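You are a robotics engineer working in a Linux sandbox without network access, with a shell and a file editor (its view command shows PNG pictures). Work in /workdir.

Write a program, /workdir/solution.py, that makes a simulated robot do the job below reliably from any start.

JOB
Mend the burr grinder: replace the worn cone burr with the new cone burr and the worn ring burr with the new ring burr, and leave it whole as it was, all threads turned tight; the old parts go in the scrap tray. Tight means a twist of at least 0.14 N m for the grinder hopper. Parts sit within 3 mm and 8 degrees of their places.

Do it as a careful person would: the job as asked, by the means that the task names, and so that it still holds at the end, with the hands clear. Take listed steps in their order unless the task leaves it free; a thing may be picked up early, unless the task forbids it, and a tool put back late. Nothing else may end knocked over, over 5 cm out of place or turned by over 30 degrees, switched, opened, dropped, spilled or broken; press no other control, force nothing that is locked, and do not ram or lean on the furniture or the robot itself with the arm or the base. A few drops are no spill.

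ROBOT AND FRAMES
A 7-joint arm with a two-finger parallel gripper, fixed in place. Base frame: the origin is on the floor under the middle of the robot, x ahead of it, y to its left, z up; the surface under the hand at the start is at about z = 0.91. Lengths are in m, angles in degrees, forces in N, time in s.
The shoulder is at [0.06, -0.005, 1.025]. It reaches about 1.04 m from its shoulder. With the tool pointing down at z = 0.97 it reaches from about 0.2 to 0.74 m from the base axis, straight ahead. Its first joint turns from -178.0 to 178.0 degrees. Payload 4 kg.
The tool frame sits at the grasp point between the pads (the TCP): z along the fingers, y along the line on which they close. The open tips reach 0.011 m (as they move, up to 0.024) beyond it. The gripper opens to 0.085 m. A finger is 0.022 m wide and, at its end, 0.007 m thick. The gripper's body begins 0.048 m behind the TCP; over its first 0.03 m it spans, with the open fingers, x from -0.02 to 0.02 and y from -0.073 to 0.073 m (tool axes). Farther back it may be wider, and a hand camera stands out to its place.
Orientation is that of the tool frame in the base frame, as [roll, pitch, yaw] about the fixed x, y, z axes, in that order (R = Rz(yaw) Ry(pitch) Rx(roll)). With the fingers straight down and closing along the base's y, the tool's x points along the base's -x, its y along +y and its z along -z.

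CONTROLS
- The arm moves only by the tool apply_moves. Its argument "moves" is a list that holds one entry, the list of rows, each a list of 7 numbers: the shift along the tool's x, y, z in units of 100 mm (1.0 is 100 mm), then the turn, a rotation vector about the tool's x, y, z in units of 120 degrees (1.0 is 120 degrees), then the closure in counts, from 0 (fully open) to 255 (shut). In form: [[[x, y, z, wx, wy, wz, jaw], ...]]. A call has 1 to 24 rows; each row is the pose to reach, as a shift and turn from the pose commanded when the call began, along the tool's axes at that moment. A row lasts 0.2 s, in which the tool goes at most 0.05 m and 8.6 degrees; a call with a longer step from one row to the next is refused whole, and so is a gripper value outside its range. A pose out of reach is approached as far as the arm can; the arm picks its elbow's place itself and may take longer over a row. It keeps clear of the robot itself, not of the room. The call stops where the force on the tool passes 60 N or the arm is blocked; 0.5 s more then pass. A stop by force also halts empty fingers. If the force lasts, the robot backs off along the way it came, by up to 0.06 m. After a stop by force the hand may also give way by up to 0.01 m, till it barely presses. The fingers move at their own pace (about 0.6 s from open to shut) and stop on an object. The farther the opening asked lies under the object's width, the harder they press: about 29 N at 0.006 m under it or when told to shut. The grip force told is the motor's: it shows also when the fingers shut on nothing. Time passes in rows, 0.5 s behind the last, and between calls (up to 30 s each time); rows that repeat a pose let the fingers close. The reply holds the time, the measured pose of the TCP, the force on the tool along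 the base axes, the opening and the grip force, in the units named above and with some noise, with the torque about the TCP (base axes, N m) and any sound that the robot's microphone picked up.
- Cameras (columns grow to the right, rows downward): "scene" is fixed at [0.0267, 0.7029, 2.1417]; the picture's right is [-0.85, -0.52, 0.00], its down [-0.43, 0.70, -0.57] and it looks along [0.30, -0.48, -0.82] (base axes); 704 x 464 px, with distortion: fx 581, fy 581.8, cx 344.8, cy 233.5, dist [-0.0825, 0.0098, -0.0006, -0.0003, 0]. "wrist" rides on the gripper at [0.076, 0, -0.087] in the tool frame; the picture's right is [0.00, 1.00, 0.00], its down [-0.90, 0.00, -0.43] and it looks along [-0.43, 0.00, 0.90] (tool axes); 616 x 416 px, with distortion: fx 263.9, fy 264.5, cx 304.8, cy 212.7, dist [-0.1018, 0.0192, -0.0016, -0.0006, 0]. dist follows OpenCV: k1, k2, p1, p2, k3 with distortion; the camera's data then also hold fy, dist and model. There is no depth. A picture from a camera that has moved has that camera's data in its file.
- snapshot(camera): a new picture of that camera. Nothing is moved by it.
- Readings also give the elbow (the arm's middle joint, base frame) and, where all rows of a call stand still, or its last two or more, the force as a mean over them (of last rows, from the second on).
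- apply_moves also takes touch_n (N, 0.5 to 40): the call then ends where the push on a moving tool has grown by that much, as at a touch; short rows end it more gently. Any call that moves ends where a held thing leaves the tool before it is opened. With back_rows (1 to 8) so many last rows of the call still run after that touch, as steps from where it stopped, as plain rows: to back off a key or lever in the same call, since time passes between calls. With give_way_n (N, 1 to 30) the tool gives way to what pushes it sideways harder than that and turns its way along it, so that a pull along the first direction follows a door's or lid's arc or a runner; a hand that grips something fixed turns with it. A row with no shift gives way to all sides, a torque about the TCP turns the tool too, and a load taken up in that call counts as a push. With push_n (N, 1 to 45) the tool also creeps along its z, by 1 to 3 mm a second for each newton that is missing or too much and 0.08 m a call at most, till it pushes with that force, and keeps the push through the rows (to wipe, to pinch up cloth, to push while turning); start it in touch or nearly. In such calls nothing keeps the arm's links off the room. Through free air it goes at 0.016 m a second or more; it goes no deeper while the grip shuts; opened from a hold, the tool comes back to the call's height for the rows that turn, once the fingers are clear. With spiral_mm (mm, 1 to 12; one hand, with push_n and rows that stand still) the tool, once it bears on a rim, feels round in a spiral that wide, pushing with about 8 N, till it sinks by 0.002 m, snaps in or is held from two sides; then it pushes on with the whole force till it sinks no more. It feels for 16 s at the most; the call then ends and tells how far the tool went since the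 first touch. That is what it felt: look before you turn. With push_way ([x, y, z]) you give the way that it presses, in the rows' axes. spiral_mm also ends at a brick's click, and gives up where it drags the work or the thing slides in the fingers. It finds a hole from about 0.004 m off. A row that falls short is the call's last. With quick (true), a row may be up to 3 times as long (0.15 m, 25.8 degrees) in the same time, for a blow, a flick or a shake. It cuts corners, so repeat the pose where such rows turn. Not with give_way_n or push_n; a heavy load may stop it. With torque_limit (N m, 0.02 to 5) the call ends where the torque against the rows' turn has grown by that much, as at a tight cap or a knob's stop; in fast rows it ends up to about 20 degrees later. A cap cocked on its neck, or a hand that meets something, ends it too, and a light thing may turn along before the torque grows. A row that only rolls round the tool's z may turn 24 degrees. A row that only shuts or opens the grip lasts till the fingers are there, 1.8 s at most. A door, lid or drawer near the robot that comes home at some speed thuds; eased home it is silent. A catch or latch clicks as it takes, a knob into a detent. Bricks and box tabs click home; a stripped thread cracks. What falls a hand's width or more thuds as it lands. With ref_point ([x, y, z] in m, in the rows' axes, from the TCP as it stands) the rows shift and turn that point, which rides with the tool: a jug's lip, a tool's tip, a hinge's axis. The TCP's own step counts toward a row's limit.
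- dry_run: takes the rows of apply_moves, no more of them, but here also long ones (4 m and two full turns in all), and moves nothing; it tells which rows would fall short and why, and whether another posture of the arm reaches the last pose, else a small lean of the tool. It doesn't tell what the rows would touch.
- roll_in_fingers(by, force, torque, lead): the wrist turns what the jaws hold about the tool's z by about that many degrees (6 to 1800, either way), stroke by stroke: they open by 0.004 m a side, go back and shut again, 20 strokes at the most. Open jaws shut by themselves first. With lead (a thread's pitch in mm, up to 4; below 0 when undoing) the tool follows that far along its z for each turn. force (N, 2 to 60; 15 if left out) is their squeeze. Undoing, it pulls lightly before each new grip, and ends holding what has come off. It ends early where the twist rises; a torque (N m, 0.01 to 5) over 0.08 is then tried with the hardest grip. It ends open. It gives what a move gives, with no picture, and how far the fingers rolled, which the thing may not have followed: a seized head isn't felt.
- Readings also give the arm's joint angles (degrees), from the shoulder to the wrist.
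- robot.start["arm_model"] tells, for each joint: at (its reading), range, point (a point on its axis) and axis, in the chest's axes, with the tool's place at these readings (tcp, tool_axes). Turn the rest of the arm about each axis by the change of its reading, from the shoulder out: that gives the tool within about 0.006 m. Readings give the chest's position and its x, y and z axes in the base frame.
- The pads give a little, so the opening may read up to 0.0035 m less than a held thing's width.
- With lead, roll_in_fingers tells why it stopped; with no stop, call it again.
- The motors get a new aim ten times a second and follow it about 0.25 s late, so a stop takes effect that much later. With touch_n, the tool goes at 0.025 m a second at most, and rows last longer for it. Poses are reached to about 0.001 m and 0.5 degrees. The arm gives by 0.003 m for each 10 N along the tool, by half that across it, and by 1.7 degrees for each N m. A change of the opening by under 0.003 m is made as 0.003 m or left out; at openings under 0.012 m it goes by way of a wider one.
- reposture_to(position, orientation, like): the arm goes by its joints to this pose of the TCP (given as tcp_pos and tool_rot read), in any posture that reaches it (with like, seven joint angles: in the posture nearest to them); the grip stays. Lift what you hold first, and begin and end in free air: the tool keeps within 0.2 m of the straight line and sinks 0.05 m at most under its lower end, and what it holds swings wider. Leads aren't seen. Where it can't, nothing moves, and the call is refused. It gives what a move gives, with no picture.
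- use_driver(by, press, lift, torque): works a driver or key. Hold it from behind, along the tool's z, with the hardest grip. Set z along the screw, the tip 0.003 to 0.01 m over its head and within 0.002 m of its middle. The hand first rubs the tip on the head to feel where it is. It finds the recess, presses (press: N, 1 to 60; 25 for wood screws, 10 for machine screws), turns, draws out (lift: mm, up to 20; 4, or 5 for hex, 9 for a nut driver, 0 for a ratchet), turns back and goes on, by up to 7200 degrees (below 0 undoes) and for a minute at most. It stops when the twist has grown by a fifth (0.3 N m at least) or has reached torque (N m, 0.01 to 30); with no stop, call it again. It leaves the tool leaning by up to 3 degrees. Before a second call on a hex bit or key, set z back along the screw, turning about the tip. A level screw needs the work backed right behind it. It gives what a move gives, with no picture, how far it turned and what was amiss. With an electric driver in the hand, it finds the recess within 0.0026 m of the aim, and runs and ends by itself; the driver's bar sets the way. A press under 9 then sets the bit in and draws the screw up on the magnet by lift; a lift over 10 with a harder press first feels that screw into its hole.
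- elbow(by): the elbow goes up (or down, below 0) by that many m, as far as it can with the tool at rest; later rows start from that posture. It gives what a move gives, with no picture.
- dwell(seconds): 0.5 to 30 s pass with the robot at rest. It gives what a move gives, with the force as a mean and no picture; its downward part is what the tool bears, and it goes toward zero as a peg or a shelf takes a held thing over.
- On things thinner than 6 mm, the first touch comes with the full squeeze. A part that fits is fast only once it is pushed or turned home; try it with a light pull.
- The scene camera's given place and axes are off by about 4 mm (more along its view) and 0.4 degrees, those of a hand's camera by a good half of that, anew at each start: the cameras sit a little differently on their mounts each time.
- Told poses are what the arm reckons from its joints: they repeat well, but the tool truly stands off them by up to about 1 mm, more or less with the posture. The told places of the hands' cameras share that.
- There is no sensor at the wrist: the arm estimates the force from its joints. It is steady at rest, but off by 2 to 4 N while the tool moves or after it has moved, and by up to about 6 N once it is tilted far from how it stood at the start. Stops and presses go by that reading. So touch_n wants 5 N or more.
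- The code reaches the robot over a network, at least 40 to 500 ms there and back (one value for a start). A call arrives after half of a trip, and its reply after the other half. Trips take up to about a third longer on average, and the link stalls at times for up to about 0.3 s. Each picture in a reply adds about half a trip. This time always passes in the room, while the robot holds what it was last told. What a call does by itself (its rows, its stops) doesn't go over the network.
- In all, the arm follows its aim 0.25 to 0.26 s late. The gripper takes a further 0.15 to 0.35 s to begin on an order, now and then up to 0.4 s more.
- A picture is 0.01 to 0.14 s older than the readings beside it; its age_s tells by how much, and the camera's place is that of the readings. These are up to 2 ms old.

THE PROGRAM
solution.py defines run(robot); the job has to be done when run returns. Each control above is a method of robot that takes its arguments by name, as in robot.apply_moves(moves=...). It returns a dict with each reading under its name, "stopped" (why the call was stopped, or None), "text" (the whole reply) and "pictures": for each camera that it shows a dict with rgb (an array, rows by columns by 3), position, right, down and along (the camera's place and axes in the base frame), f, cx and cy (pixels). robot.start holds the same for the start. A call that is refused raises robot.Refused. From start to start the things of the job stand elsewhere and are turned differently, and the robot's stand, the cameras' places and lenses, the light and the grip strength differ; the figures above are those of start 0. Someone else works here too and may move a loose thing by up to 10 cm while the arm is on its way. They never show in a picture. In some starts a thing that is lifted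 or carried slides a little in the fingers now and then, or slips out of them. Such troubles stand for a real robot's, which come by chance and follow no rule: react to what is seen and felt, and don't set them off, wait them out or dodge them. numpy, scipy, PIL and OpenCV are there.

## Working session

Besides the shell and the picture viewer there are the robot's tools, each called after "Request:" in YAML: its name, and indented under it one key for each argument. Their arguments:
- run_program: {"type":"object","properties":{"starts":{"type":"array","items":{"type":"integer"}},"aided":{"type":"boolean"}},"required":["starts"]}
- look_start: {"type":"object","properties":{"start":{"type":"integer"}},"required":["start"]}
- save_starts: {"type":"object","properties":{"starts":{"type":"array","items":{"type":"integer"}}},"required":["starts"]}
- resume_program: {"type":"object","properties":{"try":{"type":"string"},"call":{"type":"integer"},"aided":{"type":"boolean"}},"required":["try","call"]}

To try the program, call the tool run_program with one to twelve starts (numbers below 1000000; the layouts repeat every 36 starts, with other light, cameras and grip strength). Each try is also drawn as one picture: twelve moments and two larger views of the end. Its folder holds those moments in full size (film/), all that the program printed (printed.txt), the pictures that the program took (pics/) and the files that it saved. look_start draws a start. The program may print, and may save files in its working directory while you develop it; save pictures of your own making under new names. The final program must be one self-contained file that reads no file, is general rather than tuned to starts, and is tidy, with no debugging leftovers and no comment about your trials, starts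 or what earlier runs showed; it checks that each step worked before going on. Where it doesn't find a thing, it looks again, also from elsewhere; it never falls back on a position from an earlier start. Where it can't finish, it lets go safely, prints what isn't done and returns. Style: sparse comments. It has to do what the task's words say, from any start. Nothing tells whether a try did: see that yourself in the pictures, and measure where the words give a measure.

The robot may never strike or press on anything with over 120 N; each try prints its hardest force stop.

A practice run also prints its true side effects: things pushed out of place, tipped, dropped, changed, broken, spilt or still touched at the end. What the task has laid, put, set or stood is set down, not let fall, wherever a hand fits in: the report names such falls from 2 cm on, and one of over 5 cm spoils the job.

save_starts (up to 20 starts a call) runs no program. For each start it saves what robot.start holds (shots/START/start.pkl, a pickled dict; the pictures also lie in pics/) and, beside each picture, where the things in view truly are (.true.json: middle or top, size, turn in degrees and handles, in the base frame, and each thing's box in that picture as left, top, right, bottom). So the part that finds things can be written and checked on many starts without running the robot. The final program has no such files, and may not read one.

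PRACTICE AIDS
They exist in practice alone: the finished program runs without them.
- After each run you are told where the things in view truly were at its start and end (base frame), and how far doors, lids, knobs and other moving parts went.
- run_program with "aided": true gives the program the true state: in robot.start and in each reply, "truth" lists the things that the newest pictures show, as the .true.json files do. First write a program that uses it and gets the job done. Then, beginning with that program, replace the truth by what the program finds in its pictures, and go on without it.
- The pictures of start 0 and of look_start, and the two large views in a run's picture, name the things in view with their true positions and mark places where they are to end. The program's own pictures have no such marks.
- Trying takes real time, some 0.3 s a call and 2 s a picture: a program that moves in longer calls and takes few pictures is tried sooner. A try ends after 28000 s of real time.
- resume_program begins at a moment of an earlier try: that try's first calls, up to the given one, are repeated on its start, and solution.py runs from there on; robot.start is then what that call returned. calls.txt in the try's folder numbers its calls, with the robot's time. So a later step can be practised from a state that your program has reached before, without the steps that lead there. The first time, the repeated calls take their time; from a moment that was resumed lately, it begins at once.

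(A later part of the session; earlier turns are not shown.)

Request:
run_program:
  starts: [116,324,325,326,327,328,329,330,331,333,334,335]
  aided: true

```text
start 116: the program ran to its end; ended at 585 s after 251 calls; force stops 0; side effects: none; picture: runs/050_start116/film.png
truly, at the start (base frame, m): new cone burr middle [0.634, -0.205, 0.932], turned -27.0 degrees; new ring burr middle [0.275, -0.042, 0.923], turned -152.0 degrees; grinder hopper middle [0.354, -0.283, 1.099], turned -135.0 degrees; worn cone burr middle [0.354, -0.283, 1.082], turned -135.0 degrees; worn ring burr middle [0.354, -0.283, 1.073], turned -135.0 degrees; scrap tray top [0.148, -0.332, 0.914], turned -144.0 degrees; spares pad middle [0.445, -0.092, 0.912], turned -135.0 degrees; burr grinder middle [0.345, -0.274, 0.994], turned -135.0 degrees; grinder leaflet middle [0.476, -0.429, 1.043], turned -135.0 degrees; scrap tray middle [0.148, -0.332, 0.924], turned -144.0 degrees
truly, at the end (base frame, m): new cone burr middle [0.354, -0.283, 1.082], turned -15.0 degrees; new ring burr middle [0.354, -0.283, 1.073], turned -138.0 degrees; grinder hopper middle [0.354, -0.283, 1.099], turned 163.0 degrees; worn cone burr middle [0.123, -0.35, 0.936], turned -55.0 degrees; worn ring burr middle [0.173, -0.314, 0.927], turned 115.0 degrees; scrap tray top [0.148, -0.332, 0.914], turned -144.0 degrees; burr grinder middle [0.345, -0.274, 0.994], turned -135.0 degrees; grinder leaflet middle [0.476, -0.429, 1.043], turned -135.0 degrees; scrap tray middle [0.148, -0.332, 0.924], turned -144.0 degrees; spares pad middle [0.445, -0.092, 0.912], turned -135.0 degrees
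truly, parts that move: tap spout turns from 0 (shut) to 60 (open) degrees: 0 at the start, 0 to 0 on the way, 0 at the end; tap lever turns from 0 (shut) to 40 (open) degrees: 0 at the start, 0 to 0 on the way, 0 at the end
The grinder is mended.
251 calls !! Mishap in take: the new cone burr is no longer where it was seen

start 324: the program ran to its end; ended at 726 s after 291 calls; force stops 0; side effects: none; picture: runs/050_start324/film.png
truly, at the start (base frame, m): new cone burr middle [0.613, 0.224, 0.932], turned 148.0 degrees; new ring burr middle [0.346, 0.291, 0.925], turned -118.0 degrees; grinder hopper middle [0.5, 0.05, 1.099], turned -90.0 degrees; scrap tray top [0.463, -0.139, 0.914], turned -113.0 degrees; scrap tray middle [0.463, -0.139, 0.924], turned -113.0 degrees; burr grinder middle [0.488, 0.05, 0.994], turned -90.0 degrees; grinder leaflet middle [0.71, -0.055, 1.043], turned -96.0 degrees
truly, at the end (base frame, m): new cone burr middle [0.5, 0.05, 1.082], turned -149.0 degrees; new ring burr middle [0.499, 0.05, 1.073], turned -89.0 degrees; grinder hopper middle [0.5, 0.05, 1.099], turned -159.0 degrees; worn cone burr middle [0.495, -0.109, 0.924], turned 100.0 degrees; worn ring burr middle [0.449, -0.167, 0.927], turned -43.0 degrees; scrap tray top [0.463, -0.139, 0.914], turned -113.0 degrees; burr grinder middle [0.488, 0.05, 0.994], turned -90.0 degrees; grinder leaflet middle [0.711, -0.055, 1.043], turned -96.0 degrees; scrap tray middle [0.463, -0.139, 0.924], turned -113.0 degrees; spares pad middle [0.43, 0.25, 0.912], turned -90.0 degrees
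truly, parts that move: tap spout turns from 0 (shut) to 60 (open) degrees: 0 at the start, 0 to 0 on the way, 0 at the end; tap lever turns from 0 (shut) to 40 (open) degrees: 0 at the start, 0 to 0 on the way, 0 at the end
The grinder is mended.
291 calls !! Mishap in cross: a part slipped out of the fingers

start 325: the program ran to its end; ended at 646 s after 280 calls; force stops 0; side effects: none; picture: runs/050_start325/film.png
truly, at the start (base frame, m): new cone burr middle [0.333, 0.17, 0.934], turned -159.0 degrees; new ring burr middle [0.482, 0.133, 0.926], turned 124.0 degrees; grinder hopper middle [0.45, 0.0, 1.099], turned -90.0 degrees; scrap tray top [0.376, -0.171, 0.914], turned -100.0 degrees; burr grinder middle [0.438, 0.0, 0.994], turned -90.0 degrees; scrap tray middle [0.376, -0.171, 0.924], turned -100.0 degrees; spares pad middle [0.425, 0.187, 0.912], turned -106.0 degrees; grinder leaflet middle [0.645, -0.062, 1.043], turned -85.0 degrees
truly, at the end (base frame, m): new cone burr middle [0.45, 0.0, 1.082], turned -90.0 degrees; new ring burr middle [0.45, 0.0, 1.073], turned 89.0 degrees; grinder hopper middle [0.45, 0.0, 1.099], turned -146.0 degrees; worn cone burr middle [0.382, -0.141, 0.936], turned 166.0 degrees; worn ring burr middle [0.372, -0.202, 0.927], turned 153.0 degrees; scrap tray top [0.376, -0.171, 0.914], turned -100.0 degrees; burr grinder middle [0.438, 0.0, 0.994], turned -90.0 degrees; grinder leaflet middle [0.645, -0.062, 1.043], turned -85.0 degrees; scrap tray middle [0.376, -0.171, 0.924], turned -100.0 degrees; spares pad middle [0.425, 0.187, 0.912], turned -105.0 degrees
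truly, parts that move: tap lever turns from 0 (shut) to 40 (open) degrees: 0 at the start, 0 to 0 on the way, 0 at the end; tap spout turns from 0 (shut) to 60 (open) degrees: 0 at the start, 0 to 0 on the way, 0 at the end
The grinder is mended.
280 calls

start 326: the program ran to its end; ended at 636 s after 294 calls; force stops 0; side effects: none; picture: runs/050_start326/film.png
truly, at the start (base frame, m): new cone burr middle [0.472, 0.378, 0.932], turned -70.0 degrees; new ring burr middle [0.26, 0.302, 0.923], turned -85.0 degrees; grinder hopper middle [0.45, 0.1, 1.099], turned -90.0 degrees; scrap tray top [0.398, -0.137, 0.914], turned -115.0 degrees; burr grinder middle [0.438, 0.1, 0.994], turned -90.0 degrees; scrap tray middle [0.398, -0.137, 0.924], turned -115.0 degrees; grinder leaflet middle [0.659, 0.122, 1.043], turned -87.0 degrees
truly, at the end (base frame, m): new cone burr middle [0.45, 0.1, 1.082], turned -29.0 degrees; new ring burr middle [0.45, 0.1, 1.073], turned -90.0 degrees; grinder hopper middle [0.45, 0.1, 1.099], turned -154.0 degrees; worn cone burr middle [0.413, -0.111, 0.936], turned -38.0 degrees; worn ring burr middle [0.387, -0.168, 0.927], turned -23.0 degrees; scrap tray top [0.398, -0.137, 0.914], turned -115.0 degrees; burr grinder middle [0.437, 0.1, 0.994], turned -90.0 degrees; grinder leaflet middle [0.659, 0.122, 1.043], turned -87.0 degrees; spares pad middle [0.38, 0.3, 0.912], turned -90.0 degrees; scrap tray middle [0.398, -0.137, 0.924], turned -115.0 degrees
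truly, parts that move: tap spout turns from 0 (shut) to 60 (open) degrees: 0 at the start, 0 to 0 on the way, 0 at the end; tap lever turns from 0 (shut) to 40 (open) degrees: 0 at the start, 0 to 0 on the way, 0 at the end
BLIND TRAY
The grinder is mended.
294 calls !! Mishap in put_in_tray: the tray is no longer where it was seen|!! Mishap in put_in_tray: the tray is no longer where it was seen

start 327: the program ran to its end; ended at 626 s after 274 calls; force stops 0; side effects: none; picture: runs/050_start327/film.png
truly, at the start (base frame, m): new cone burr middle [0.387, 0.207, 0.932], turned 44.0 degrees; new ring burr middle [0.499, 0.385, 0.923], turned -135.0 degrees; grinder hopper middle [0.55, 0.1, 1.099], turned -90.0 degrees; scrap tray top [0.506, -0.104, 0.914], turned -76.0 degrees; scrap tray middle [0.506, -0.104, 0.924], turned -76.0 degrees; burr grinder middle [0.538, 0.1, 0.994], turned -90.0 degrees; grinder leaflet middle [0.756, -0.016, 1.043], turned -94.0 degrees
truly, at the end (base frame, m): new cone burr middle [0.55, 0.1, 1.082], turned 91.0 degrees; new ring burr middle [0.55, 0.1, 1.073], turned -87.0 degrees; grinder hopper middle [0.55, 0.1, 1.099], turned 17.0 degrees; worn cone burr middle [0.514, -0.134, 0.936], turned -176.0 degrees; worn ring burr middle [0.498, -0.075, 0.927], turned -170.0 degrees; scrap tray top [0.506, -0.104, 0.914], turned -76.0 degrees; burr grinder middle [0.538, 0.1, 0.994], turned -90.0 degrees; grinder leaflet middle [0.756, -0.016, 1.043], turned -94.0 degrees; scrap tray middle [0.506, -0.104, 0.924], turned -76.0 degrees; spares pad middle [0.48, 0.3, 0.912], turned -90.0 degrees
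truly, parts that move: tap spout turns from 0 (shut) to 60 (open) degrees: 0 at the start, 0 to 0 on the way, 0 at the end; tap lever turns from 0 (shut) to 40 (open) degrees: 0 at the start, 0 to 0 on the way, 0 at the end
The grinder is mended.
274 calls !! Mishap in cross: a part slipped out of the fingers|!! Mishap in cross: a part slipped out of the fingers

start 328: the program ran to its end; ended at 697 s after 312 calls; force stops 0; side effects: none; picture: runs/050_start328/film.png
truly, at the start (base frame, m): new cone burr middle [0.576, 0.251, 0.932], turned -96.0 degrees; new ring burr middle [0.245, 0.192, 0.923], turned -78.0 degrees; grinder hopper middle [0.45, 0.05, 1.099], turned -90.0 degrees; scrap tray top [0.404, -0.176, 0.914], turned -83.0 degrees; burr grinder middle [0.438, 0.05, 0.994], turned -90.0 degrees; spares pad middle [0.38, 0.25, 0.912], turned -90.0 degrees; scrap tray middle [0.404, -0.176, 0.924], turned -83.0 degrees; grinder leaflet middle [0.66, -0.025, 1.043], turned -85.0 degrees
truly, at the end (base frame, m): new cone burr middle [0.45, 0.05, 1.082], turned -150.0 degrees; new ring burr middle [0.45, 0.05, 1.073], turned -92.0 degrees; grinder hopper middle [0.45, 0.05, 1.099], turned -151.0 degrees; worn cone burr middle [0.398, -0.147, 0.936], turned 176.0 degrees; worn ring burr middle [0.406, -0.209, 0.927], turned 162.0 degrees; scrap tray top [0.404, -0.177, 0.914], turned -83.0 degrees; burr grinder middle [0.438, 0.05, 0.994], turned -90.0 degrees; grinder leaflet middle [0.66, -0.025, 1.043], turned -85.0 degrees; spares pad middle [0.38, 0.25, 0.912], turned -90.0 degrees; scrap tray middle [0.404, -0.177, 0.924], turned -83.0 degrees
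truly, parts that move: tap lever turns from 0 (shut) to 40 (open) degrees: 0 at the start, 0 to 0 on the way, 0 at the end; tap spout turns from 0 (shut) to 60 (open) degrees: 0 at the start, 0 to 0 on the way, 0 at the end
BLIND TRAY
The grinder is mended.
312 calls !! Mishap in put_in_tray: the tray is no longer where it was seen|!! Mishap in put_in_tray: the tray is no longer where it was seen

start 329: the program ran to its end; ended at 608 s after 253 calls; force stops 0; side effects: none; picture: runs/050_start329/film.png
truly, at the start (base frame, m): new cone burr middle [0.584, 0.17, 0.932], turned -156.0 degrees; new ring burr middle [0.681, 0.254, 0.923], turned -118.0 degrees; grinder hopper middle [0.6, 0.05, 1.099], turned -90.0 degrees; scrap tray top [0.503, -0.149, 0.914], turned -105.0 degrees; burr grinder middle [0.588, 0.05, 0.994], turned -90.0 degrees; scrap tray middle [0.503, -0.149, 0.924], turned -105.0 degrees; spares pad middle [0.53, 0.25, 0.912], turned -90.0 degrees
truly, at the end (base frame, m): new cone burr middle [0.6, 0.05, 1.082], turned 151.0 degrees; new ring burr middle [0.6, 0.05, 1.073], turned -91.0 degrees; grinder hopper middle [0.6, 0.05, 1.099], turned -144.0 degrees; worn cone burr middle [0.496, -0.178, 0.936], turned -23.0 degrees; worn ring burr middle [0.512, -0.118, 0.927], turned 145.0 degrees; scrap tray top [0.503, -0.149, 0.914], turned -105.0 degrees; burr grinder middle [0.587, 0.05, 0.994], turned -90.0 degrees; grinder leaflet middle [0.81, -0.032, 1.043], turned -87.0 degrees; spares pad middle [0.53, 0.25, 0.912], turned -90.0 degrees; scrap tray middle [0.503, -0.149, 0.924], turned -105.0 degrees
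truly, parts that move: tap lever turns from 0 (shut) to 40 (open) degrees: 0 at the start, 0 to 0 on the way, 0 at the end
The grinder is mended.
253 calls !! Mishap in take: the new cone burr is no longer where it was seen

start 330: the program ran to its end; ended at 592 s after 247 calls; force stops 0; side effects: none; picture: runs/050_start330/film.png
truly, at the start (base frame, m): new cone burr middle [0.106, 0.382, 0.932], turned 170.0 degrees; new ring burr middle [0.073, 0.627, 0.923], turned -159.0 degrees; grinder hopper middle [0.318, 0.46, 1.099], turned -45.0 degrees; scrap tray top [0.428, 0.338, 0.914], turned -58.0 degrees; scrap tray middle [0.428, 0.338, 0.924], turned -58.0 degrees; burr grinder middle [0.309, 0.451, 0.994], turned -45.0 degrees
truly, at the end (base frame, m): new cone burr middle [0.318, 0.46, 1.082], turned -165.0 degrees; new ring burr middle [0.318, 0.46, 1.073], turned 135.0 degrees; grinder hopper middle [0.318, 0.46, 1.099], turned -99.0 degrees; worn cone burr middle [0.412, 0.364, 0.936], turned -179.0 degrees; worn ring burr middle [0.446, 0.312, 0.927], turned -166.0 degrees; scrap tray top [0.428, 0.338, 0.914], turned -58.0 degrees; burr grinder middle [0.309, 0.451, 0.994], turned -45.0 degrees; grinder leaflet middle [0.447, 0.63, 1.043], turned -45.0 degrees; scrap tray middle [0.428, 0.338, 0.924], turned -58.0 degrees; spares pad middle [0.127, 0.552, 0.912], turned -45.0 degrees
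truly, parts that move: tap spout turns from 0 (shut) to 60 (open) degrees: 0 at the start, 0 to 0 on the way, 0 at the end; tap lever turns from 0 (shut) to 40 (open) degrees: 0 at the start, 0 to 0 on the way, 0 at the end
The grinder is mended.
247 calls

start 331: the program ran to its end; ended at 732 s after 282 calls; force stops 0; side effects: none; picture: runs/050_start331/film.png
truly, at the start (base frame, m): new cone burr middle [0.292, 0.247, 0.935], turned 108.0 degrees; new ring burr middle [0.469, 0.334, 0.923], turned -35.0 degrees; grinder hopper middle [0.45, 0.1, 1.099], turned -90.0 degrees; scrap tray top [0.439, -0.111, 0.914], turned -88.0 degrees; scrap tray middle [0.439, -0.111, 0.924], turned -88.0 degrees; burr grinder middle [0.438, 0.1, 0.994], turned -90.0 degrees; grinder leaflet middle [0.649, 0.155, 1.043], turned -86.0 degrees
truly, at the end (base frame, m): new cone burr middle [0.45, 0.1, 1.082], turned 151.0 degrees; new ring burr middle [0.45, 0.1, 1.073], turned -92.0 degrees; grinder hopper middle [0.45, 0.1, 1.099], turned -148.0 degrees; worn cone burr middle [0.436, -0.079, 0.936], turned 168.0 degrees; worn ring burr middle [0.439, -0.142, 0.927], turned -1.0 degrees; scrap tray top [0.439, -0.111, 0.914], turned -88.0 degrees; burr grinder middle [0.437, 0.1, 0.994], turned -90.0 degrees; grinder leaflet middle [0.649, 0.155, 1.043], turned -86.0 degrees; scrap tray middle [0.439, -0.111, 0.924], turned -88.0 degrees; spares pad middle [0.308, 0.301, 0.912], turned -127.0 degrees
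truly, parts that move: tap lever turns from 0 (shut) to 40 (open) degrees: 0 at the start, 0 to 0 on the way, 0 at the end; tap spout turns from 0 (shut) to 60 (open) degrees: 0 at the start, 0 to 0 on the way, 0 at the end
The grinder is mended.
282 calls !! Mishap in take: the new ring burr is no longer where it was seen

start 333: the program ran to its end; ended at 537 s after 229 calls; force stops 0; side effects: none; picture: runs/050_start333/film.png
truly, at the start (base frame, m): new cone burr middle [0.468, -0.282, 0.932], turned 80.0 degrees; new ring burr middle [0.273, -0.164, 0.923], turned 165.0 degrees; grinder hopper middle [0.283, -0.354, 1.099], turned -135.0 degrees; worn cone burr middle [0.283, -0.354, 1.082], turned -135.0 degrees; worn ring burr middle [0.283, -0.354, 1.073], turned -135.0 degrees; scrap tray top [0.165, -0.471, 0.914], turned -133.0 degrees; spares pad middle [0.375, -0.163, 0.912], turned -135.0 degrees; burr grinder middle [0.274, -0.345, 0.994], turned -135.0 degrees
truly, at the end (base frame, m): new cone burr middle [0.283, -0.353, 1.082], turned 105.0 degrees; new ring burr middle [0.283, -0.353, 1.073], turned -137.0 degrees; grinder hopper middle [0.283, -0.354, 1.099], turned 167.0 degrees; worn cone burr middle [0.187, -0.447, 0.936], turned -169.0 degrees; worn ring burr middle [0.145, -0.494, 0.927], turned -36.0 degrees; scrap tray top [0.165, -0.471, 0.914], turned -133.0 degrees; burr grinder middle [0.274, -0.345, 0.994], turned -135.0 degrees; grinder leaflet middle [0.333, -0.573, 1.043], turned -138.0 degrees; scrap tray middle [0.165, -0.471, 0.924], turned -133.0 degrees; spares pad middle [0.375, -0.163, 0.912], turned -135.0 degrees
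truly, parts that move: tap spout turns from 0 (shut) to 60 (open) degrees: 0 at the start, 0 to 0 on the way, 0 at the end; tap lever turns from 0 (shut) to 40 (open) degrees: 0 at the start, 0 to 0 on the way, 0 at the end
The grinder is mended.
229 calls

start 334: the program ran to its end; ended at 606 s after 258 calls; force stops 0; side effects: none; picture: runs/050_start334/film.png
truly, at the start (base frame, m): new cone burr middle [0.464, 0.237, 0.936], turned -145.0 degrees; new ring burr middle [0.608, 0.24, 0.923], turned -13.0 degrees; grinder hopper middle [0.55, 0.1, 1.099], turned -90.0 degrees; scrap tray top [0.538, -0.059, 0.914], turned -96.0 degrees; burr grinder middle [0.538, 0.1, 0.994], turned -90.0 degrees; scrap tray middle [0.538, -0.059, 0.924], turned -96.0 degrees; spares pad middle [0.462, 0.259, 0.912], turned -118.0 degrees; grinder leaflet middle [0.78, 0.073, 1.043], turned -91.0 degrees
truly, at the end (base frame, m): new cone burr middle [0.55, 0.1, 1.082], turned -89.0 degrees; new ring burr middle [0.55, 0.1, 1.073], turned 87.0 degrees; grinder hopper middle [0.55, 0.1, 1.099], turned -149.0 degrees; worn cone burr middle [0.543, -0.029, 0.936], turned 136.0 degrees; worn ring burr middle [0.536, -0.091, 0.927], turned -31.0 degrees; scrap tray top [0.538, -0.059, 0.914], turned -96.0 degrees; burr grinder middle [0.538, 0.1, 0.994], turned -90.0 degrees; grinder leaflet middle [0.78, 0.073, 1.043], turned -91.0 degrees; scrap tray middle [0.538, -0.059, 0.924], turned -96.0 degrees; spares pad middle [0.462, 0.259, 0.912], turned -118.0 degrees
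The grinder is mended.
258 calls

start 335: the program ran to its end; ended at 614 s after 274 calls; force stops 0; side effects: none; picture: runs/050_start335/film.png
truly, at the start (base frame, m): new cone burr middle [0.497, -0.333, 0.932], turned 21.0 degrees; new ring burr middle [0.344, -0.147, 0.927], turned -6.0 degrees; grinder hopper middle [0.354, -0.354, 1.099], turned -135.0 degrees; worn cone burr middle [0.354, -0.354, 1.082], turned -135.0 degrees; worn ring burr middle [0.354, -0.354, 1.073], turned -135.0 degrees; scrap tray top [0.228, -0.47, 0.914], turned -126.0 degrees; spares pad middle [0.387, -0.177, 0.912], turned -134.0 degrees; burr grinder middle [0.345, -0.345, 0.994], turned -135.0 degrees
truly, at the end (base frame, m): new cone burr middle [0.353, -0.353, 1.082], turned 165.0 degrees; new ring burr middle [0.354, -0.354, 1.073], turned 45.0 degrees; grinder hopper middle [0.354, -0.353, 1.099], turned 168.0 degrees; worn cone burr middle [0.247, -0.449, 0.936], turned 148.0 degrees; worn ring burr middle [0.21, -0.5, 0.927], turned -37.0 degrees; scrap tray top [0.228, -0.47, 0.914], turned -126.0 degrees; burr grinder middle [0.345, -0.345, 0.994], turned -135.0 degrees; grinder leaflet middle [0.405, -0.595, 1.043], turned -134.0 degrees; scrap tray middle [0.228, -0.47, 0.924], turned -126.0 degrees; spares pad middle [0.387, -0.177, 0.912], turned -134.0 degrees
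truly, parts that move: tap spout turns from 0 (shut) to 60 (open) degrees: 0 at the start, 0 to 0 on the way, 0 at the end
The grinder is mended.
274 calls
```

```bash
cd /workdir && cat dev/build.sh && dev/build.sh final && wc -l solution.py && python3 -m py_compile solution.py && grep -n -i "blind\|trace\|truth\|open(" solution.py | head -20
```

```text
#!/bin/bash
# build.sh [final | extra.py]
cd /workdir
if [ "$1" = final ]; then cat dev/p[0-9]_*.py > solution.py; else cat dev/p[0-9]_*.py dev/tail.py $1 > solution.py; fi
python -m py_compile solution.py && wc -l solution.py; rm -rf __pycache__
1917 solution.py
1917 solution.py
304:    def open(self, width=FULL_OPENING):
312:        self.open(0.0)
1425:        hand.open()
1456:        hand.open()
1539:        hand.open(width)
1557:        hand.open(grip.opening)
1566:            hand.open(grip.opening)
1616:        hand.open(hand.width + 0.016)
1672:        hand.open()
1884:            hand.open(hand.width + 0.016)
1895:        hand.open()
```

```bash
cd /workdir && rm -rf __pycache__ && sed -n 1,480p solution.py
```

```text
"""Replaces both burrs of the grinder, guided by the hand camera and by touch."""
from contextlib import suppress
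from copy import copy
from dataclasses import dataclass, field, replace
from functools import cached_property
from itertools import combinations, product

import cv2
import numpy as np
from scipy.optimize import least_squares, minimize
from scipy.spatial import ConvexHull
from scipy.spatial.transform import Rotation

UP = np.array([0.0, 0.0, 1.0])
COUNTER = 0.910
DECK = COUNTER + 0.150
TRAVEL = DECK + 0.110

SHOULDER = np.array([0.06, 0.0, 1.025])
UPPER_ARM, FOREARM, WRIST = 0.4208, 0.3143, 0.3095
FULL_OPENING = 0.0851
PAD = 0.012


class Mishap(Exception):
    """A step went wrong; it may be tried again."""


class Lost(Mishap):
    """A whole search has not found a thing."""


def unit(degrees):
    a = np.radians(degrees)
    return np.array([np.cos(a), np.sin(a)])


def heading(v):
    return float(np.degrees(np.arctan2(v[1], v[0])))


def wrap(angle, period=360.0):
    return (angle + period / 2) % period - period / 2


def at(xy, z):
    return np.array([xy[0], xy[1], z])


def apart(a, b):
    """Distance on the level."""
    return float(np.hypot(a[0] - b[0], a[1] - b[1]))


def spin(vector):
    return Rotation.from_rotvec(vector, degrees=True).as_matrix()


def rotvec(matrix):
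    return Rotation.from_matrix(matrix).as_rotvec(degrees=True)


def turned(yaw):
    return spin(UP * yaw)


def axes(yaw):
    """Columns: the direction yaw and the direction to its left."""
    return np.column_stack([unit(yaw), unit(yaw + 90)])


# ---------------------------------------------------------------- the arm

FLIP = np.diag([-1.0, 1.0, -1.0])
SWINGS = np.array(sorted(np.arange(-45, 60, 0.25), key=abs))


def bearing(p):
    return heading(p[:2] - SHOULDER[:2])


def outward_swing(p, degrees):
    return Rotation.from_rotvec(np.multiply.outer(degrees, at(unit(bearing(p) - 90), 0)), degrees=True)


def needed_lean(p, fingers):
    """The least swing of the fingers, outward or inward, with which the arm reaches p."""
    fingers = outward_swing(p, SWINGS).apply(fingers)
    wrist = p - WRIST * fingers - SHOULDER
    span = np.linalg.norm(wrist, axis=1)
    corner = np.arccos(np.clip((FOREARM**2 + span**2 - UPPER_ARM**2) / (2 * FOREARM * span), -1, 1))
    slope = np.arcsin(wrist[:, 2] / span) - corner
    outward = (wrist * fingers)[:, :2].sum(1) / np.hypot(wrist[:, 0], wrist[:, 1])
    bend = np.degrees(np.arccos(np.clip(outward * np.cos(slope) + fingers[:, 2] * np.sin(slope), -1, 1)))
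    fits = (span > 0.27) & (span < UPPER_ARM + FOREARM - 0.008) & (bend < 115) & (wrist[:, :2] @ unit(bearing(p)) > 0.1)
    return SWINGS[np.argmax(fits) if fits.any() else -1]


@dataclass(frozen=True)
class Stance:
    """A tool pose. The camera looks toward yaw; tilt turns about that direction and about its left."""
    pos: np.ndarray
    yaw: float
    tilt: tuple = (0.0, 0.0)

    @classmethod
    def facing(cls, pos, yaw, tilt=(0.0, 0.0)):
        return cls(pos, bearing(pos) + (yaw - bearing(pos)) % 360, tilt)

    @property
    def twist(self):
        """The last joint's turn: its range is about 5 to 355."""
        return self.yaw - bearing(self.pos)

    @cached_property
    def wanted_rot(self):
        return turned(self.yaw) @ spin(at(self.tilt, 0)) @ FLIP

    @cached_property
    def lean(self):
        return needed_lean(self.pos, self.wanted_rot[:, 2])

    @cached_property
    def rot(self):
        return outward_swing(self.pos, self.lean).as_matrix() @ self.wanted_rot

    @property
    def wrist_reach(self):
        return apart(self.pos - WRIST * self.rot[:, 2], SHOULDER)

    def at_height(self, z):
        return replace(self, pos=at(self.pos, z))

    def raised(self, by):
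        return replace(self, pos=self.pos + UP * by)

    def backed(self, by):
        return replace(self, pos=self.pos - by * self.rot[:, 2])

    def path_to(self, goal, count):
        """Even steps along an arc round the shoulder."""
        ends = [[bearing(s.pos), apart(s.pos, SHOULDER), s.pos[2], s.twist, *s.tilt] for s in (self, goal)]
        return [Stance(at(SHOULDER[:2] + unit(angle) * reach, z), angle + twist, tuple(tilt))
                for angle, reach, z, twist, *tilt in np.linspace(*ends, count + 1)[1:]]

    def way_to(self, goal, fine=1):
        """A path from this stance on. A wrist that swung past the base would throw the elbow out, so it stands up."""
        stops, way = [self, goal], [self]
        if min(stance.wrist_reach for stance in self.path_to(goal, 12)) < 0.2:
            stops[1:1] = [replace(stop, tilt=(0, 0)) for stop in stops]
        for a, b in zip(stops, stops[1:]):
            turn = np.linalg.norm([b.yaw - a.yaw, *np.subtract(b.tilt, a.tilt)])
            way += a.path_to(b, fine * (int(max(apart(a.pos, b.pos) / 0.03, turn / 7.5)) + 1))
        return way


def finger_length(width):
    """How far the fingertips reach beyond the TCP."""
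    return float(np.interp(width, [0.014, 0.044, 0.060, 0.072, 0.085], [0.024, 0.0225, 0.020, 0.0165, 0.011]))


def tip_depth(width, rot):
    """How far the lowest corner of the fingertips is under the TCP."""
    return 0.011 * abs(rot[2, 0]) - finger_length(width) * rot[2, 2]


def hand_spheres(width):
    """Rows of x, y, z in the tool frame and radius: the fingertips first, the wrist last."""
    half, tip = width / 2, finger_length(width)
    tips = [(x, side * (half + 0.004), z, 0.0045)
            for x, side, z in product((-0.007, 0, 0.007), (-1, 1), (tip - 0.0045, tip - 0.016))]
    links = [(0, side * y, z, radius) for side in (-1, 1) for y, z, radius in
             ((half + 0.006, tip - 0.032, 0.012), (half / 2 + 0.027, tip - 0.052, 0.017), (0.053, -0.064, 0.020),
              (0.018, -0.068, 0.020), (0.048, -0.092, 0.022))]
    camera = [(0.080, 0, -0.096, 0.023), (0.052, 0, -0.116, 0.016)]
    camera += [(0.056, y, -0.150, 0.02) for y in (-0.032, 0, 0.032)]
    plug = [(-0.042, y, -0.097, 0.021) for y in (-0.008, 0.008)]
    wrist = [(0, 0, -0.105, 0.040), (0, 0, -0.145, 0.042)] + [(0, 0, z, 0.050) for z in (-0.19, -0.25, -WRIST)]
    return np.array(tips + links + camera + plug + wrist)


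class Hand:
    """Moves the tool. It keeps track of the commanded pose that rows start from, and of what it holds."""

    def __init__(self, robot):
        self.robot, self.now = robot, robot.start
        self.jaw, self.load, self.load_width = 0, None, 0.0
        self.mount, self.fell_short = np.zeros(6), False
        self.resync()
        self.goal = self.stance

    @property
    def pos(self):
        return np.array(self.now["tcp_pos"], float)

    @property
    def rot(self):
        return Rotation.from_euler("xyz", self.now["tool_rot"], degrees=True).as_matrix()

    @property
    def width(self):
        return self.now["grip_width"]

    @property
    def stance(self):
        m = self.aim_rot @ FLIP
        yaw = heading([m[0, 0] + m[1, 1], m[1, 0] - m[0, 1]])
        by_joint = self.now["joint angles"][6] + 180 + bearing(self.pos)
        return Stance(self.aim_pos, by_joint + wrap(yaw - by_joint), tuple(rotvec(turned(-yaw) @ m)[:2]))

    def resync(self):
        self.aim_pos, self.aim_rot, self.trust = self.pos, self.rot, 0

    def rows(self, poses):
        back, turn, rows = self.aim_rot.T, np.zeros(3), []
        for pos, rot in poses:
            short = rotvec(back @ rot)
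            turn = short if np.linalg.norm(short - turn) < 180 else short * (1 - 360 / np.linalg.norm(short))
            rows.append([*map(float, back @ (pos - self.aim_pos) * 10), *map(float, turn / 120), self.jaw])
        return rows

    def reaches(self, goal):
        way = self.stance.way_to(goal.raised(0.06))
        way = [way[k] for k in np.linspace(1, len(way) - 1, 20).astype(int)] + [goal]
        return "would fall short" not in self.robot.dry_run(moves=[self.rows((s.pos, s.rot) for s in way)])["text"]

    def first_in_reach(self, stances):
        return next((k for k, stance in enumerate(stances[:25]) if self.reaches(stance)), 0)

    def send(self, poses, **options):
        self.now = self.robot.apply_moves(moves=[self.rows(poses)], **options)
        stopped = self.now["stopped"] or ""
        self.aim_pos, self.aim_rot = poses[-1]
        if stopped or "push_n" in options:
            self.aim_pos = at(self.aim_pos, self.pos[2])
        shift, turn = self.pos - self.aim_pos, rotvec(self.rot @ self.aim_rot.T)
        astray = np.linalg.norm(shift) > 0.002 or np.linalg.norm(turn) > (0.6 if stopped else 1.2)
        if astray or "measured one" in stopped:
            self.resync()
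        elif not options:
            # The tool lands round about the commanded pose, so a running mean recovers that.
            self.trust = min(self.trust + 1, 6)
            self.aim_pos = self.aim_pos + shift / (self.trust + 1)
            self.aim_rot = spin(turn / (self.trust + 1)) @ self.aim_rot
        if self.load and ("left the tool" in stopped or self.width < self.load_width - 0.006):
            self.load = None
            raise Mishap("a part slipped out of the fingers")
        return stopped

    @staticmethod
    def leg(start, goal, step, first=None):
        """Poses from one stance to the next, close enough together for rows."""
        turn = np.linalg.norm([goal.yaw - start.yaw, *np.subtract(goal.tilt, start.tilt)])
        poses = [first or (start.pos, start.rot)]
        for stance in start.path_to(goal, int(max(np.linalg.norm(goal.pos - start.pos) / step, turn / 7.8)) + 1):
            pos, rot = poses[-1]
            shift, swing = stance.pos - pos, rotvec(stance.rot @ rot.T)
            count = int(max(np.linalg.norm(shift) / 0.045, np.linalg.norm(swing) / 8.4)) + 1
            poses += [(pos + shift * share, spin(swing * share) @ rot) for share in np.arange(1, count + 1) / count]
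        return poses[1:]

    def move(self, goal, step=0.035, via=(), **options):
        """Goes to the stance; tells why it stopped early, if it did."""
        self.goal, ahead = goal, [*via, goal]
        for _ in range(12):
            legs = [self.leg(self.stance, ahead[0], step, (self.aim_pos, self.aim_rot))]
            legs += [self.leg(a, b, step) for a, b in zip(ahead, ahead[1:])]
            stopped = self.send(sum(legs, [])[:21], **options)
            ahead = ahead[np.sum(np.cumsum([len(leg) for leg in legs]) <= 21):]
            if stopped or not ahead:
                return stopped
        return "the arm does not get there"

    def go(self, goal, step=0.035, via=()):
        for way in (via, (), ()):
            stopped = self.move(goal, step, way)
            if stopped:
                self.fell_short = "blocked" in stopped
                raise Mishap(stopped)
            miss = np.linalg.norm([*(self.pos - goal.pos), *rotvec(self.rot @ goal.rot.T) / 1000])
            if miss < 0.006:
                return
            if miss > 0.02:
                break
        self.fell_short = True
        raise Mishap("the arm fell short")

    def rise(self, z):
        self.go(self.goal.at_height(z), 0.025)

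    def settle(self, goal):
        """Goes to the stance and trims away what is left of the sideways error."""
        self.go(goal)
        for _ in range(3):
            if apart(self.pos, goal.pos) < 0.00025:
                break
            self.aim_pos = at(self.pos, self.aim_pos[2])
            self.move(goal)

    def feel(self, goal, force=7, via=()):
        """Creeps to the stance; tells whether something was met on the way."""
        return bool(self.move(goal, 0.005, via, touch_n=force))

    def open(self, width=FULL_OPENING):
        self.load = None
        jaw = int(round(255 * (1 - min(width, FULL_OPENING) / FULL_OPENING)))
        if jaw != self.jaw:
            self.jaw = jaw
            self.send([(self.aim_pos, self.aim_rot)])

    def shut(self):
        self.open(0.0)
        return self.width

    def hold(self, pose):
        """Notes where the gripped part is in the tool frame; the fingers have centred and aligned it."""
        self.load = pose.seen_from(self)
        axis = self.load.axis * ([1, 0, 1] if abs(self.load.axis[1]) < 0.7 else [0, 1, 0])
        self.load.middle[1], self.load.axis = 0, axis / np.linalg.norm(axis)
        self.load_width = self.width

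    def press(self, force, rows, turn=0.0, wiggle=0.0, **options):
        """Pushes down, turning about the goal's place and circling round it."""
        poses = [(at(self.goal.pos[:2] + wiggle * unit(90 * k) * (k < rows), self.aim_pos[2]),
                  turned(turn * k / rows) @ self.aim_rot) for k in range(1, rows + 1)]
        stopped = self.send(poses, push_n=force, **options)
        self.goal = replace(self.goal, yaw=self.stance.yaw).at_height(self.pos[2])
        return stopped

    def roll(self, **arguments):
        self.load = None
        self.now = self.robot.roll_in_fingers(**arguments)
        self.resync()
        self.goal = replace(self.goal, pos=self.pos, yaw=self.stance.yaw)
        self.jaw = 255 if self.now["finger_force"] > 5 else int(255 * (1 - min(self.width / FULL_OPENING, 1)))
        return self.now["stopped"] or ""

    @property
    def twisted(self):
        """Near the base the first and third joints creep against each other."""
        first, _, third = np.abs(self.now["joint angles"][:3])
        return self.fell_short or first > 115 or third > 85

    def raise_elbow(self):
        """Left to itself the elbow sags sideways, toward the walls."""
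        wrist = self.pos - WRIST * self.rot[:, 2]
        if abs((self.now["elbow"] - SHOULDER)[:2] @ unit(bearing(wrist) + 90)) > 0.09:
            self.now = self.robot.elbow(by=0.2)

    def plain_posture(self):
        toward = bearing(self.pos)
        self.goal = Stance(at(SHOULDER[:2] + 0.40 * unit(toward), 1.23), toward + 180)
        angles = Rotation.from_matrix(self.goal.rot).as_euler("xyz", degrees=True)
        self.now = self.robot.reposture_to(position=self.goal.pos.tolist(), orientation=angles.tolist(),
                                           like=[toward, 14, 0, 56, 0, 110, 0])
        self.resync()
        self.fell_short = False
        self.go(self.goal)

    def look(self):
        view = View(self.robot.snapshot(camera="wrist")["pictures"]["wrist"], self.mount)
        view.hide_gripper(self.pos, self.rot, self.width / 2)
        return view


# ---------------------------------------------------------------- pictures

def blur(image, sigma):
    return cv2.GaussianBlur(image, (0, 0), sigma)


def sample(image, pixels):
    """Values of the image at any array of pixel positions; zero outside."""
    flat = np.clip(pixels, -100, 1e4).astype(np.float32).reshape(-1, 2)
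    padded = np.resize(flat, (len(flat) // 1000 + 1, 1000, 2))
    values = cv2.remap(image, padded, None, cv2.INTER_LINEAR).reshape(-1, *image.shape[2:])
    return values[:len(flat)].reshape(pixels.shape[:-1] + image.shape[2:])


class View:
    """A picture, its camera, and which of its pixels the gripper leaves clear."""

    def __init__(self, picture, mount=np.zeros(6)):
        self.rgb = np.asarray(picture["rgb"], np.float32)
        self.log = np.log(self.rgb + 12)
        self.soft = blur(self.log, 0.7)
        self.told_rot = np.array([picture["right"], picture["down"], picture["along"]], float)
        self.told_pos = np.array(picture["position"], float)
        self.focal = np.array([picture["f"], picture.get("fy", picture["f"])])
        self.middle = np.array([picture["cx"], picture["cy"]])
        self.dist = np.array(picture.get("dist", [0] * 5), float)
        self.correct(mount)
        self.clear = np.zeros(self.rgb.shape[:2], np.float32)
        self.clear[2:-2, 2:-2] = 1

    def without(self, points):
        """The same view with the solid that has these corners blanked out."""
        view, hull = copy(self), cv2.convexHull(np.int32(self.pixels(points)).reshape(-1, 2))
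        view.clear = cv2.fillConvexPoly(self.clear.copy(), hull, 0)
        return view

    def hide_gripper(self, pos, rot, half):
        outline = np.array([[-.012, half - .012, -.045], [-.012, half - .002, -.015], [-.012, half - .002, .024],
                            [.012, half - .001, .024], [.012, half + .010, .024], [.013, half + .014, -.012],
                            [.020, half + .040, -.030], [.020, .090, -.060], [-.030, .090, -.070]])
        for side in (1, -1):
            cv2.fillPoly(self.clear, [np.int32(self.pixels(pos + outline * [1, side, 1] @ rot.T))], 0)
        self.clear[int(self.pixels(pos + rot @ [0.02, 0, -0.048])[1]):] = 0

    def correct(self, mount, shift=(0, 0)):
        """Applies the camera's error on its mount (shift and turn, in its own axes) and the arm's."""
        self.pos = self.told_pos + self.told_rot.T @ mount[:3] + at(shift, 0)
        self.rot = spin(mount[3:]) @ self.told_rot

    def pixels(self, points):
        c = (np.asarray(points) - self.pos) @ self.rot.T
        depth = np.maximum(c[..., 2], 1e-3)
        x, y = np.clip(c[..., 0] / depth, -3, 3), np.clip(c[..., 1] / depth, -3, 3)
        r2 = x * x + y * y
        k1, k2, p1, p2, k3 = self.dist
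        near = np.minimum(r2, 3)
        gain = 1 + near * (k1 + near * (k2 + near * k3))
        u = x * gain + 2 * p1 * x * y + p2 * (r2 + 2 * x * x)
        v = y * gain + 2 * p2 * x * y + p1 * (r2 + 2 * y * y)
        return np.stack([u, v], -1) * self.focal + self.middle

    def onto(self, points, z):
        """Where the rays through these points meet the level z."""
        rays = points - self.pos
        return self.pos + rays * ((z - self.pos[2]) / np.minimum(rays[..., 2:], -1e-3))

    def sees(self, points):
        return sample(self.clear, self.pixels(points)) > 0.99

    def colours(self, points):
        return sample(self.rgb, self.pixels(points))


class Grid:
    """A square raster on a level plane."""

    def __init__(self, middle, half, step, z=COUNTER):
        self.step, self.z = step, z
        self.origin = np.asarray(middle)[:2] - half
        ticks = np.arange(int(2 * half / step) + 1) * step
        x, y = np.meshgrid(self.origin[0] + ticks, self.origin[1] + ticks)
        self.points = np.dstack([x, y, np.full_like(x, z)])
        self.xy = self.points[..., :2]

    def cells(self, points):
        return (np.asarray(points)[..., :2] - self.origin) / self.step

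    def silhouette(self, view, corners):
        hull = cv2.convexHull(np.int32(self.cells(view.onto(corners, self.z))))
        return cv2.fillConvexPoly(np.zeros(self.xy.shape[:2], np.uint8), hull, 1) > 0

    def texture(self, view):
        """The view laid on the plane: its fine detail, its colours and where it is usable."""
        pixels = view.pixels(self.points)
        log = sample(view.log, pixels)
        usable = (sample(view.clear, pixels) > 0.99) & (log.min(2) < np.log(250))
        weight = usable.astype(np.float32)
        grey = log.mean(2)
        detail = (blur(grey, 0.6) - blur(grey * weight, 2.5) / (blur(weight, 2.5) + 1e-6)) * weight
        return detail, log, usable


def calibrate(views):
    """The hand camera's mount error, from patches of the counter that several views share."""
    grid = Grid(np.mean([v.pos for v in views], 0), 0.35, 0.0015)
    flats = [grid.texture(v) for v in views]
    size, reach, pairs = 10, 7, []
    for (i, (a, _, ok_a)), (j, (b, _, ok_b)) in combinations(enumerate(flats), 2):
        both = cv2.erode(np.uint8(ok_a & ok_b), np.ones((2 * size + 5,) * 2), borderValue=0)
        here, there = [], []
        for r, c in product(range(size + reach, len(a) - size - reach, 16), repeat=2):
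            if not both[r, c]:
                continue
            wide = size + reach
            score = cv2.matchTemplate(b[r - wide:r + wide + 1, c - wide:c + wide + 1],
```

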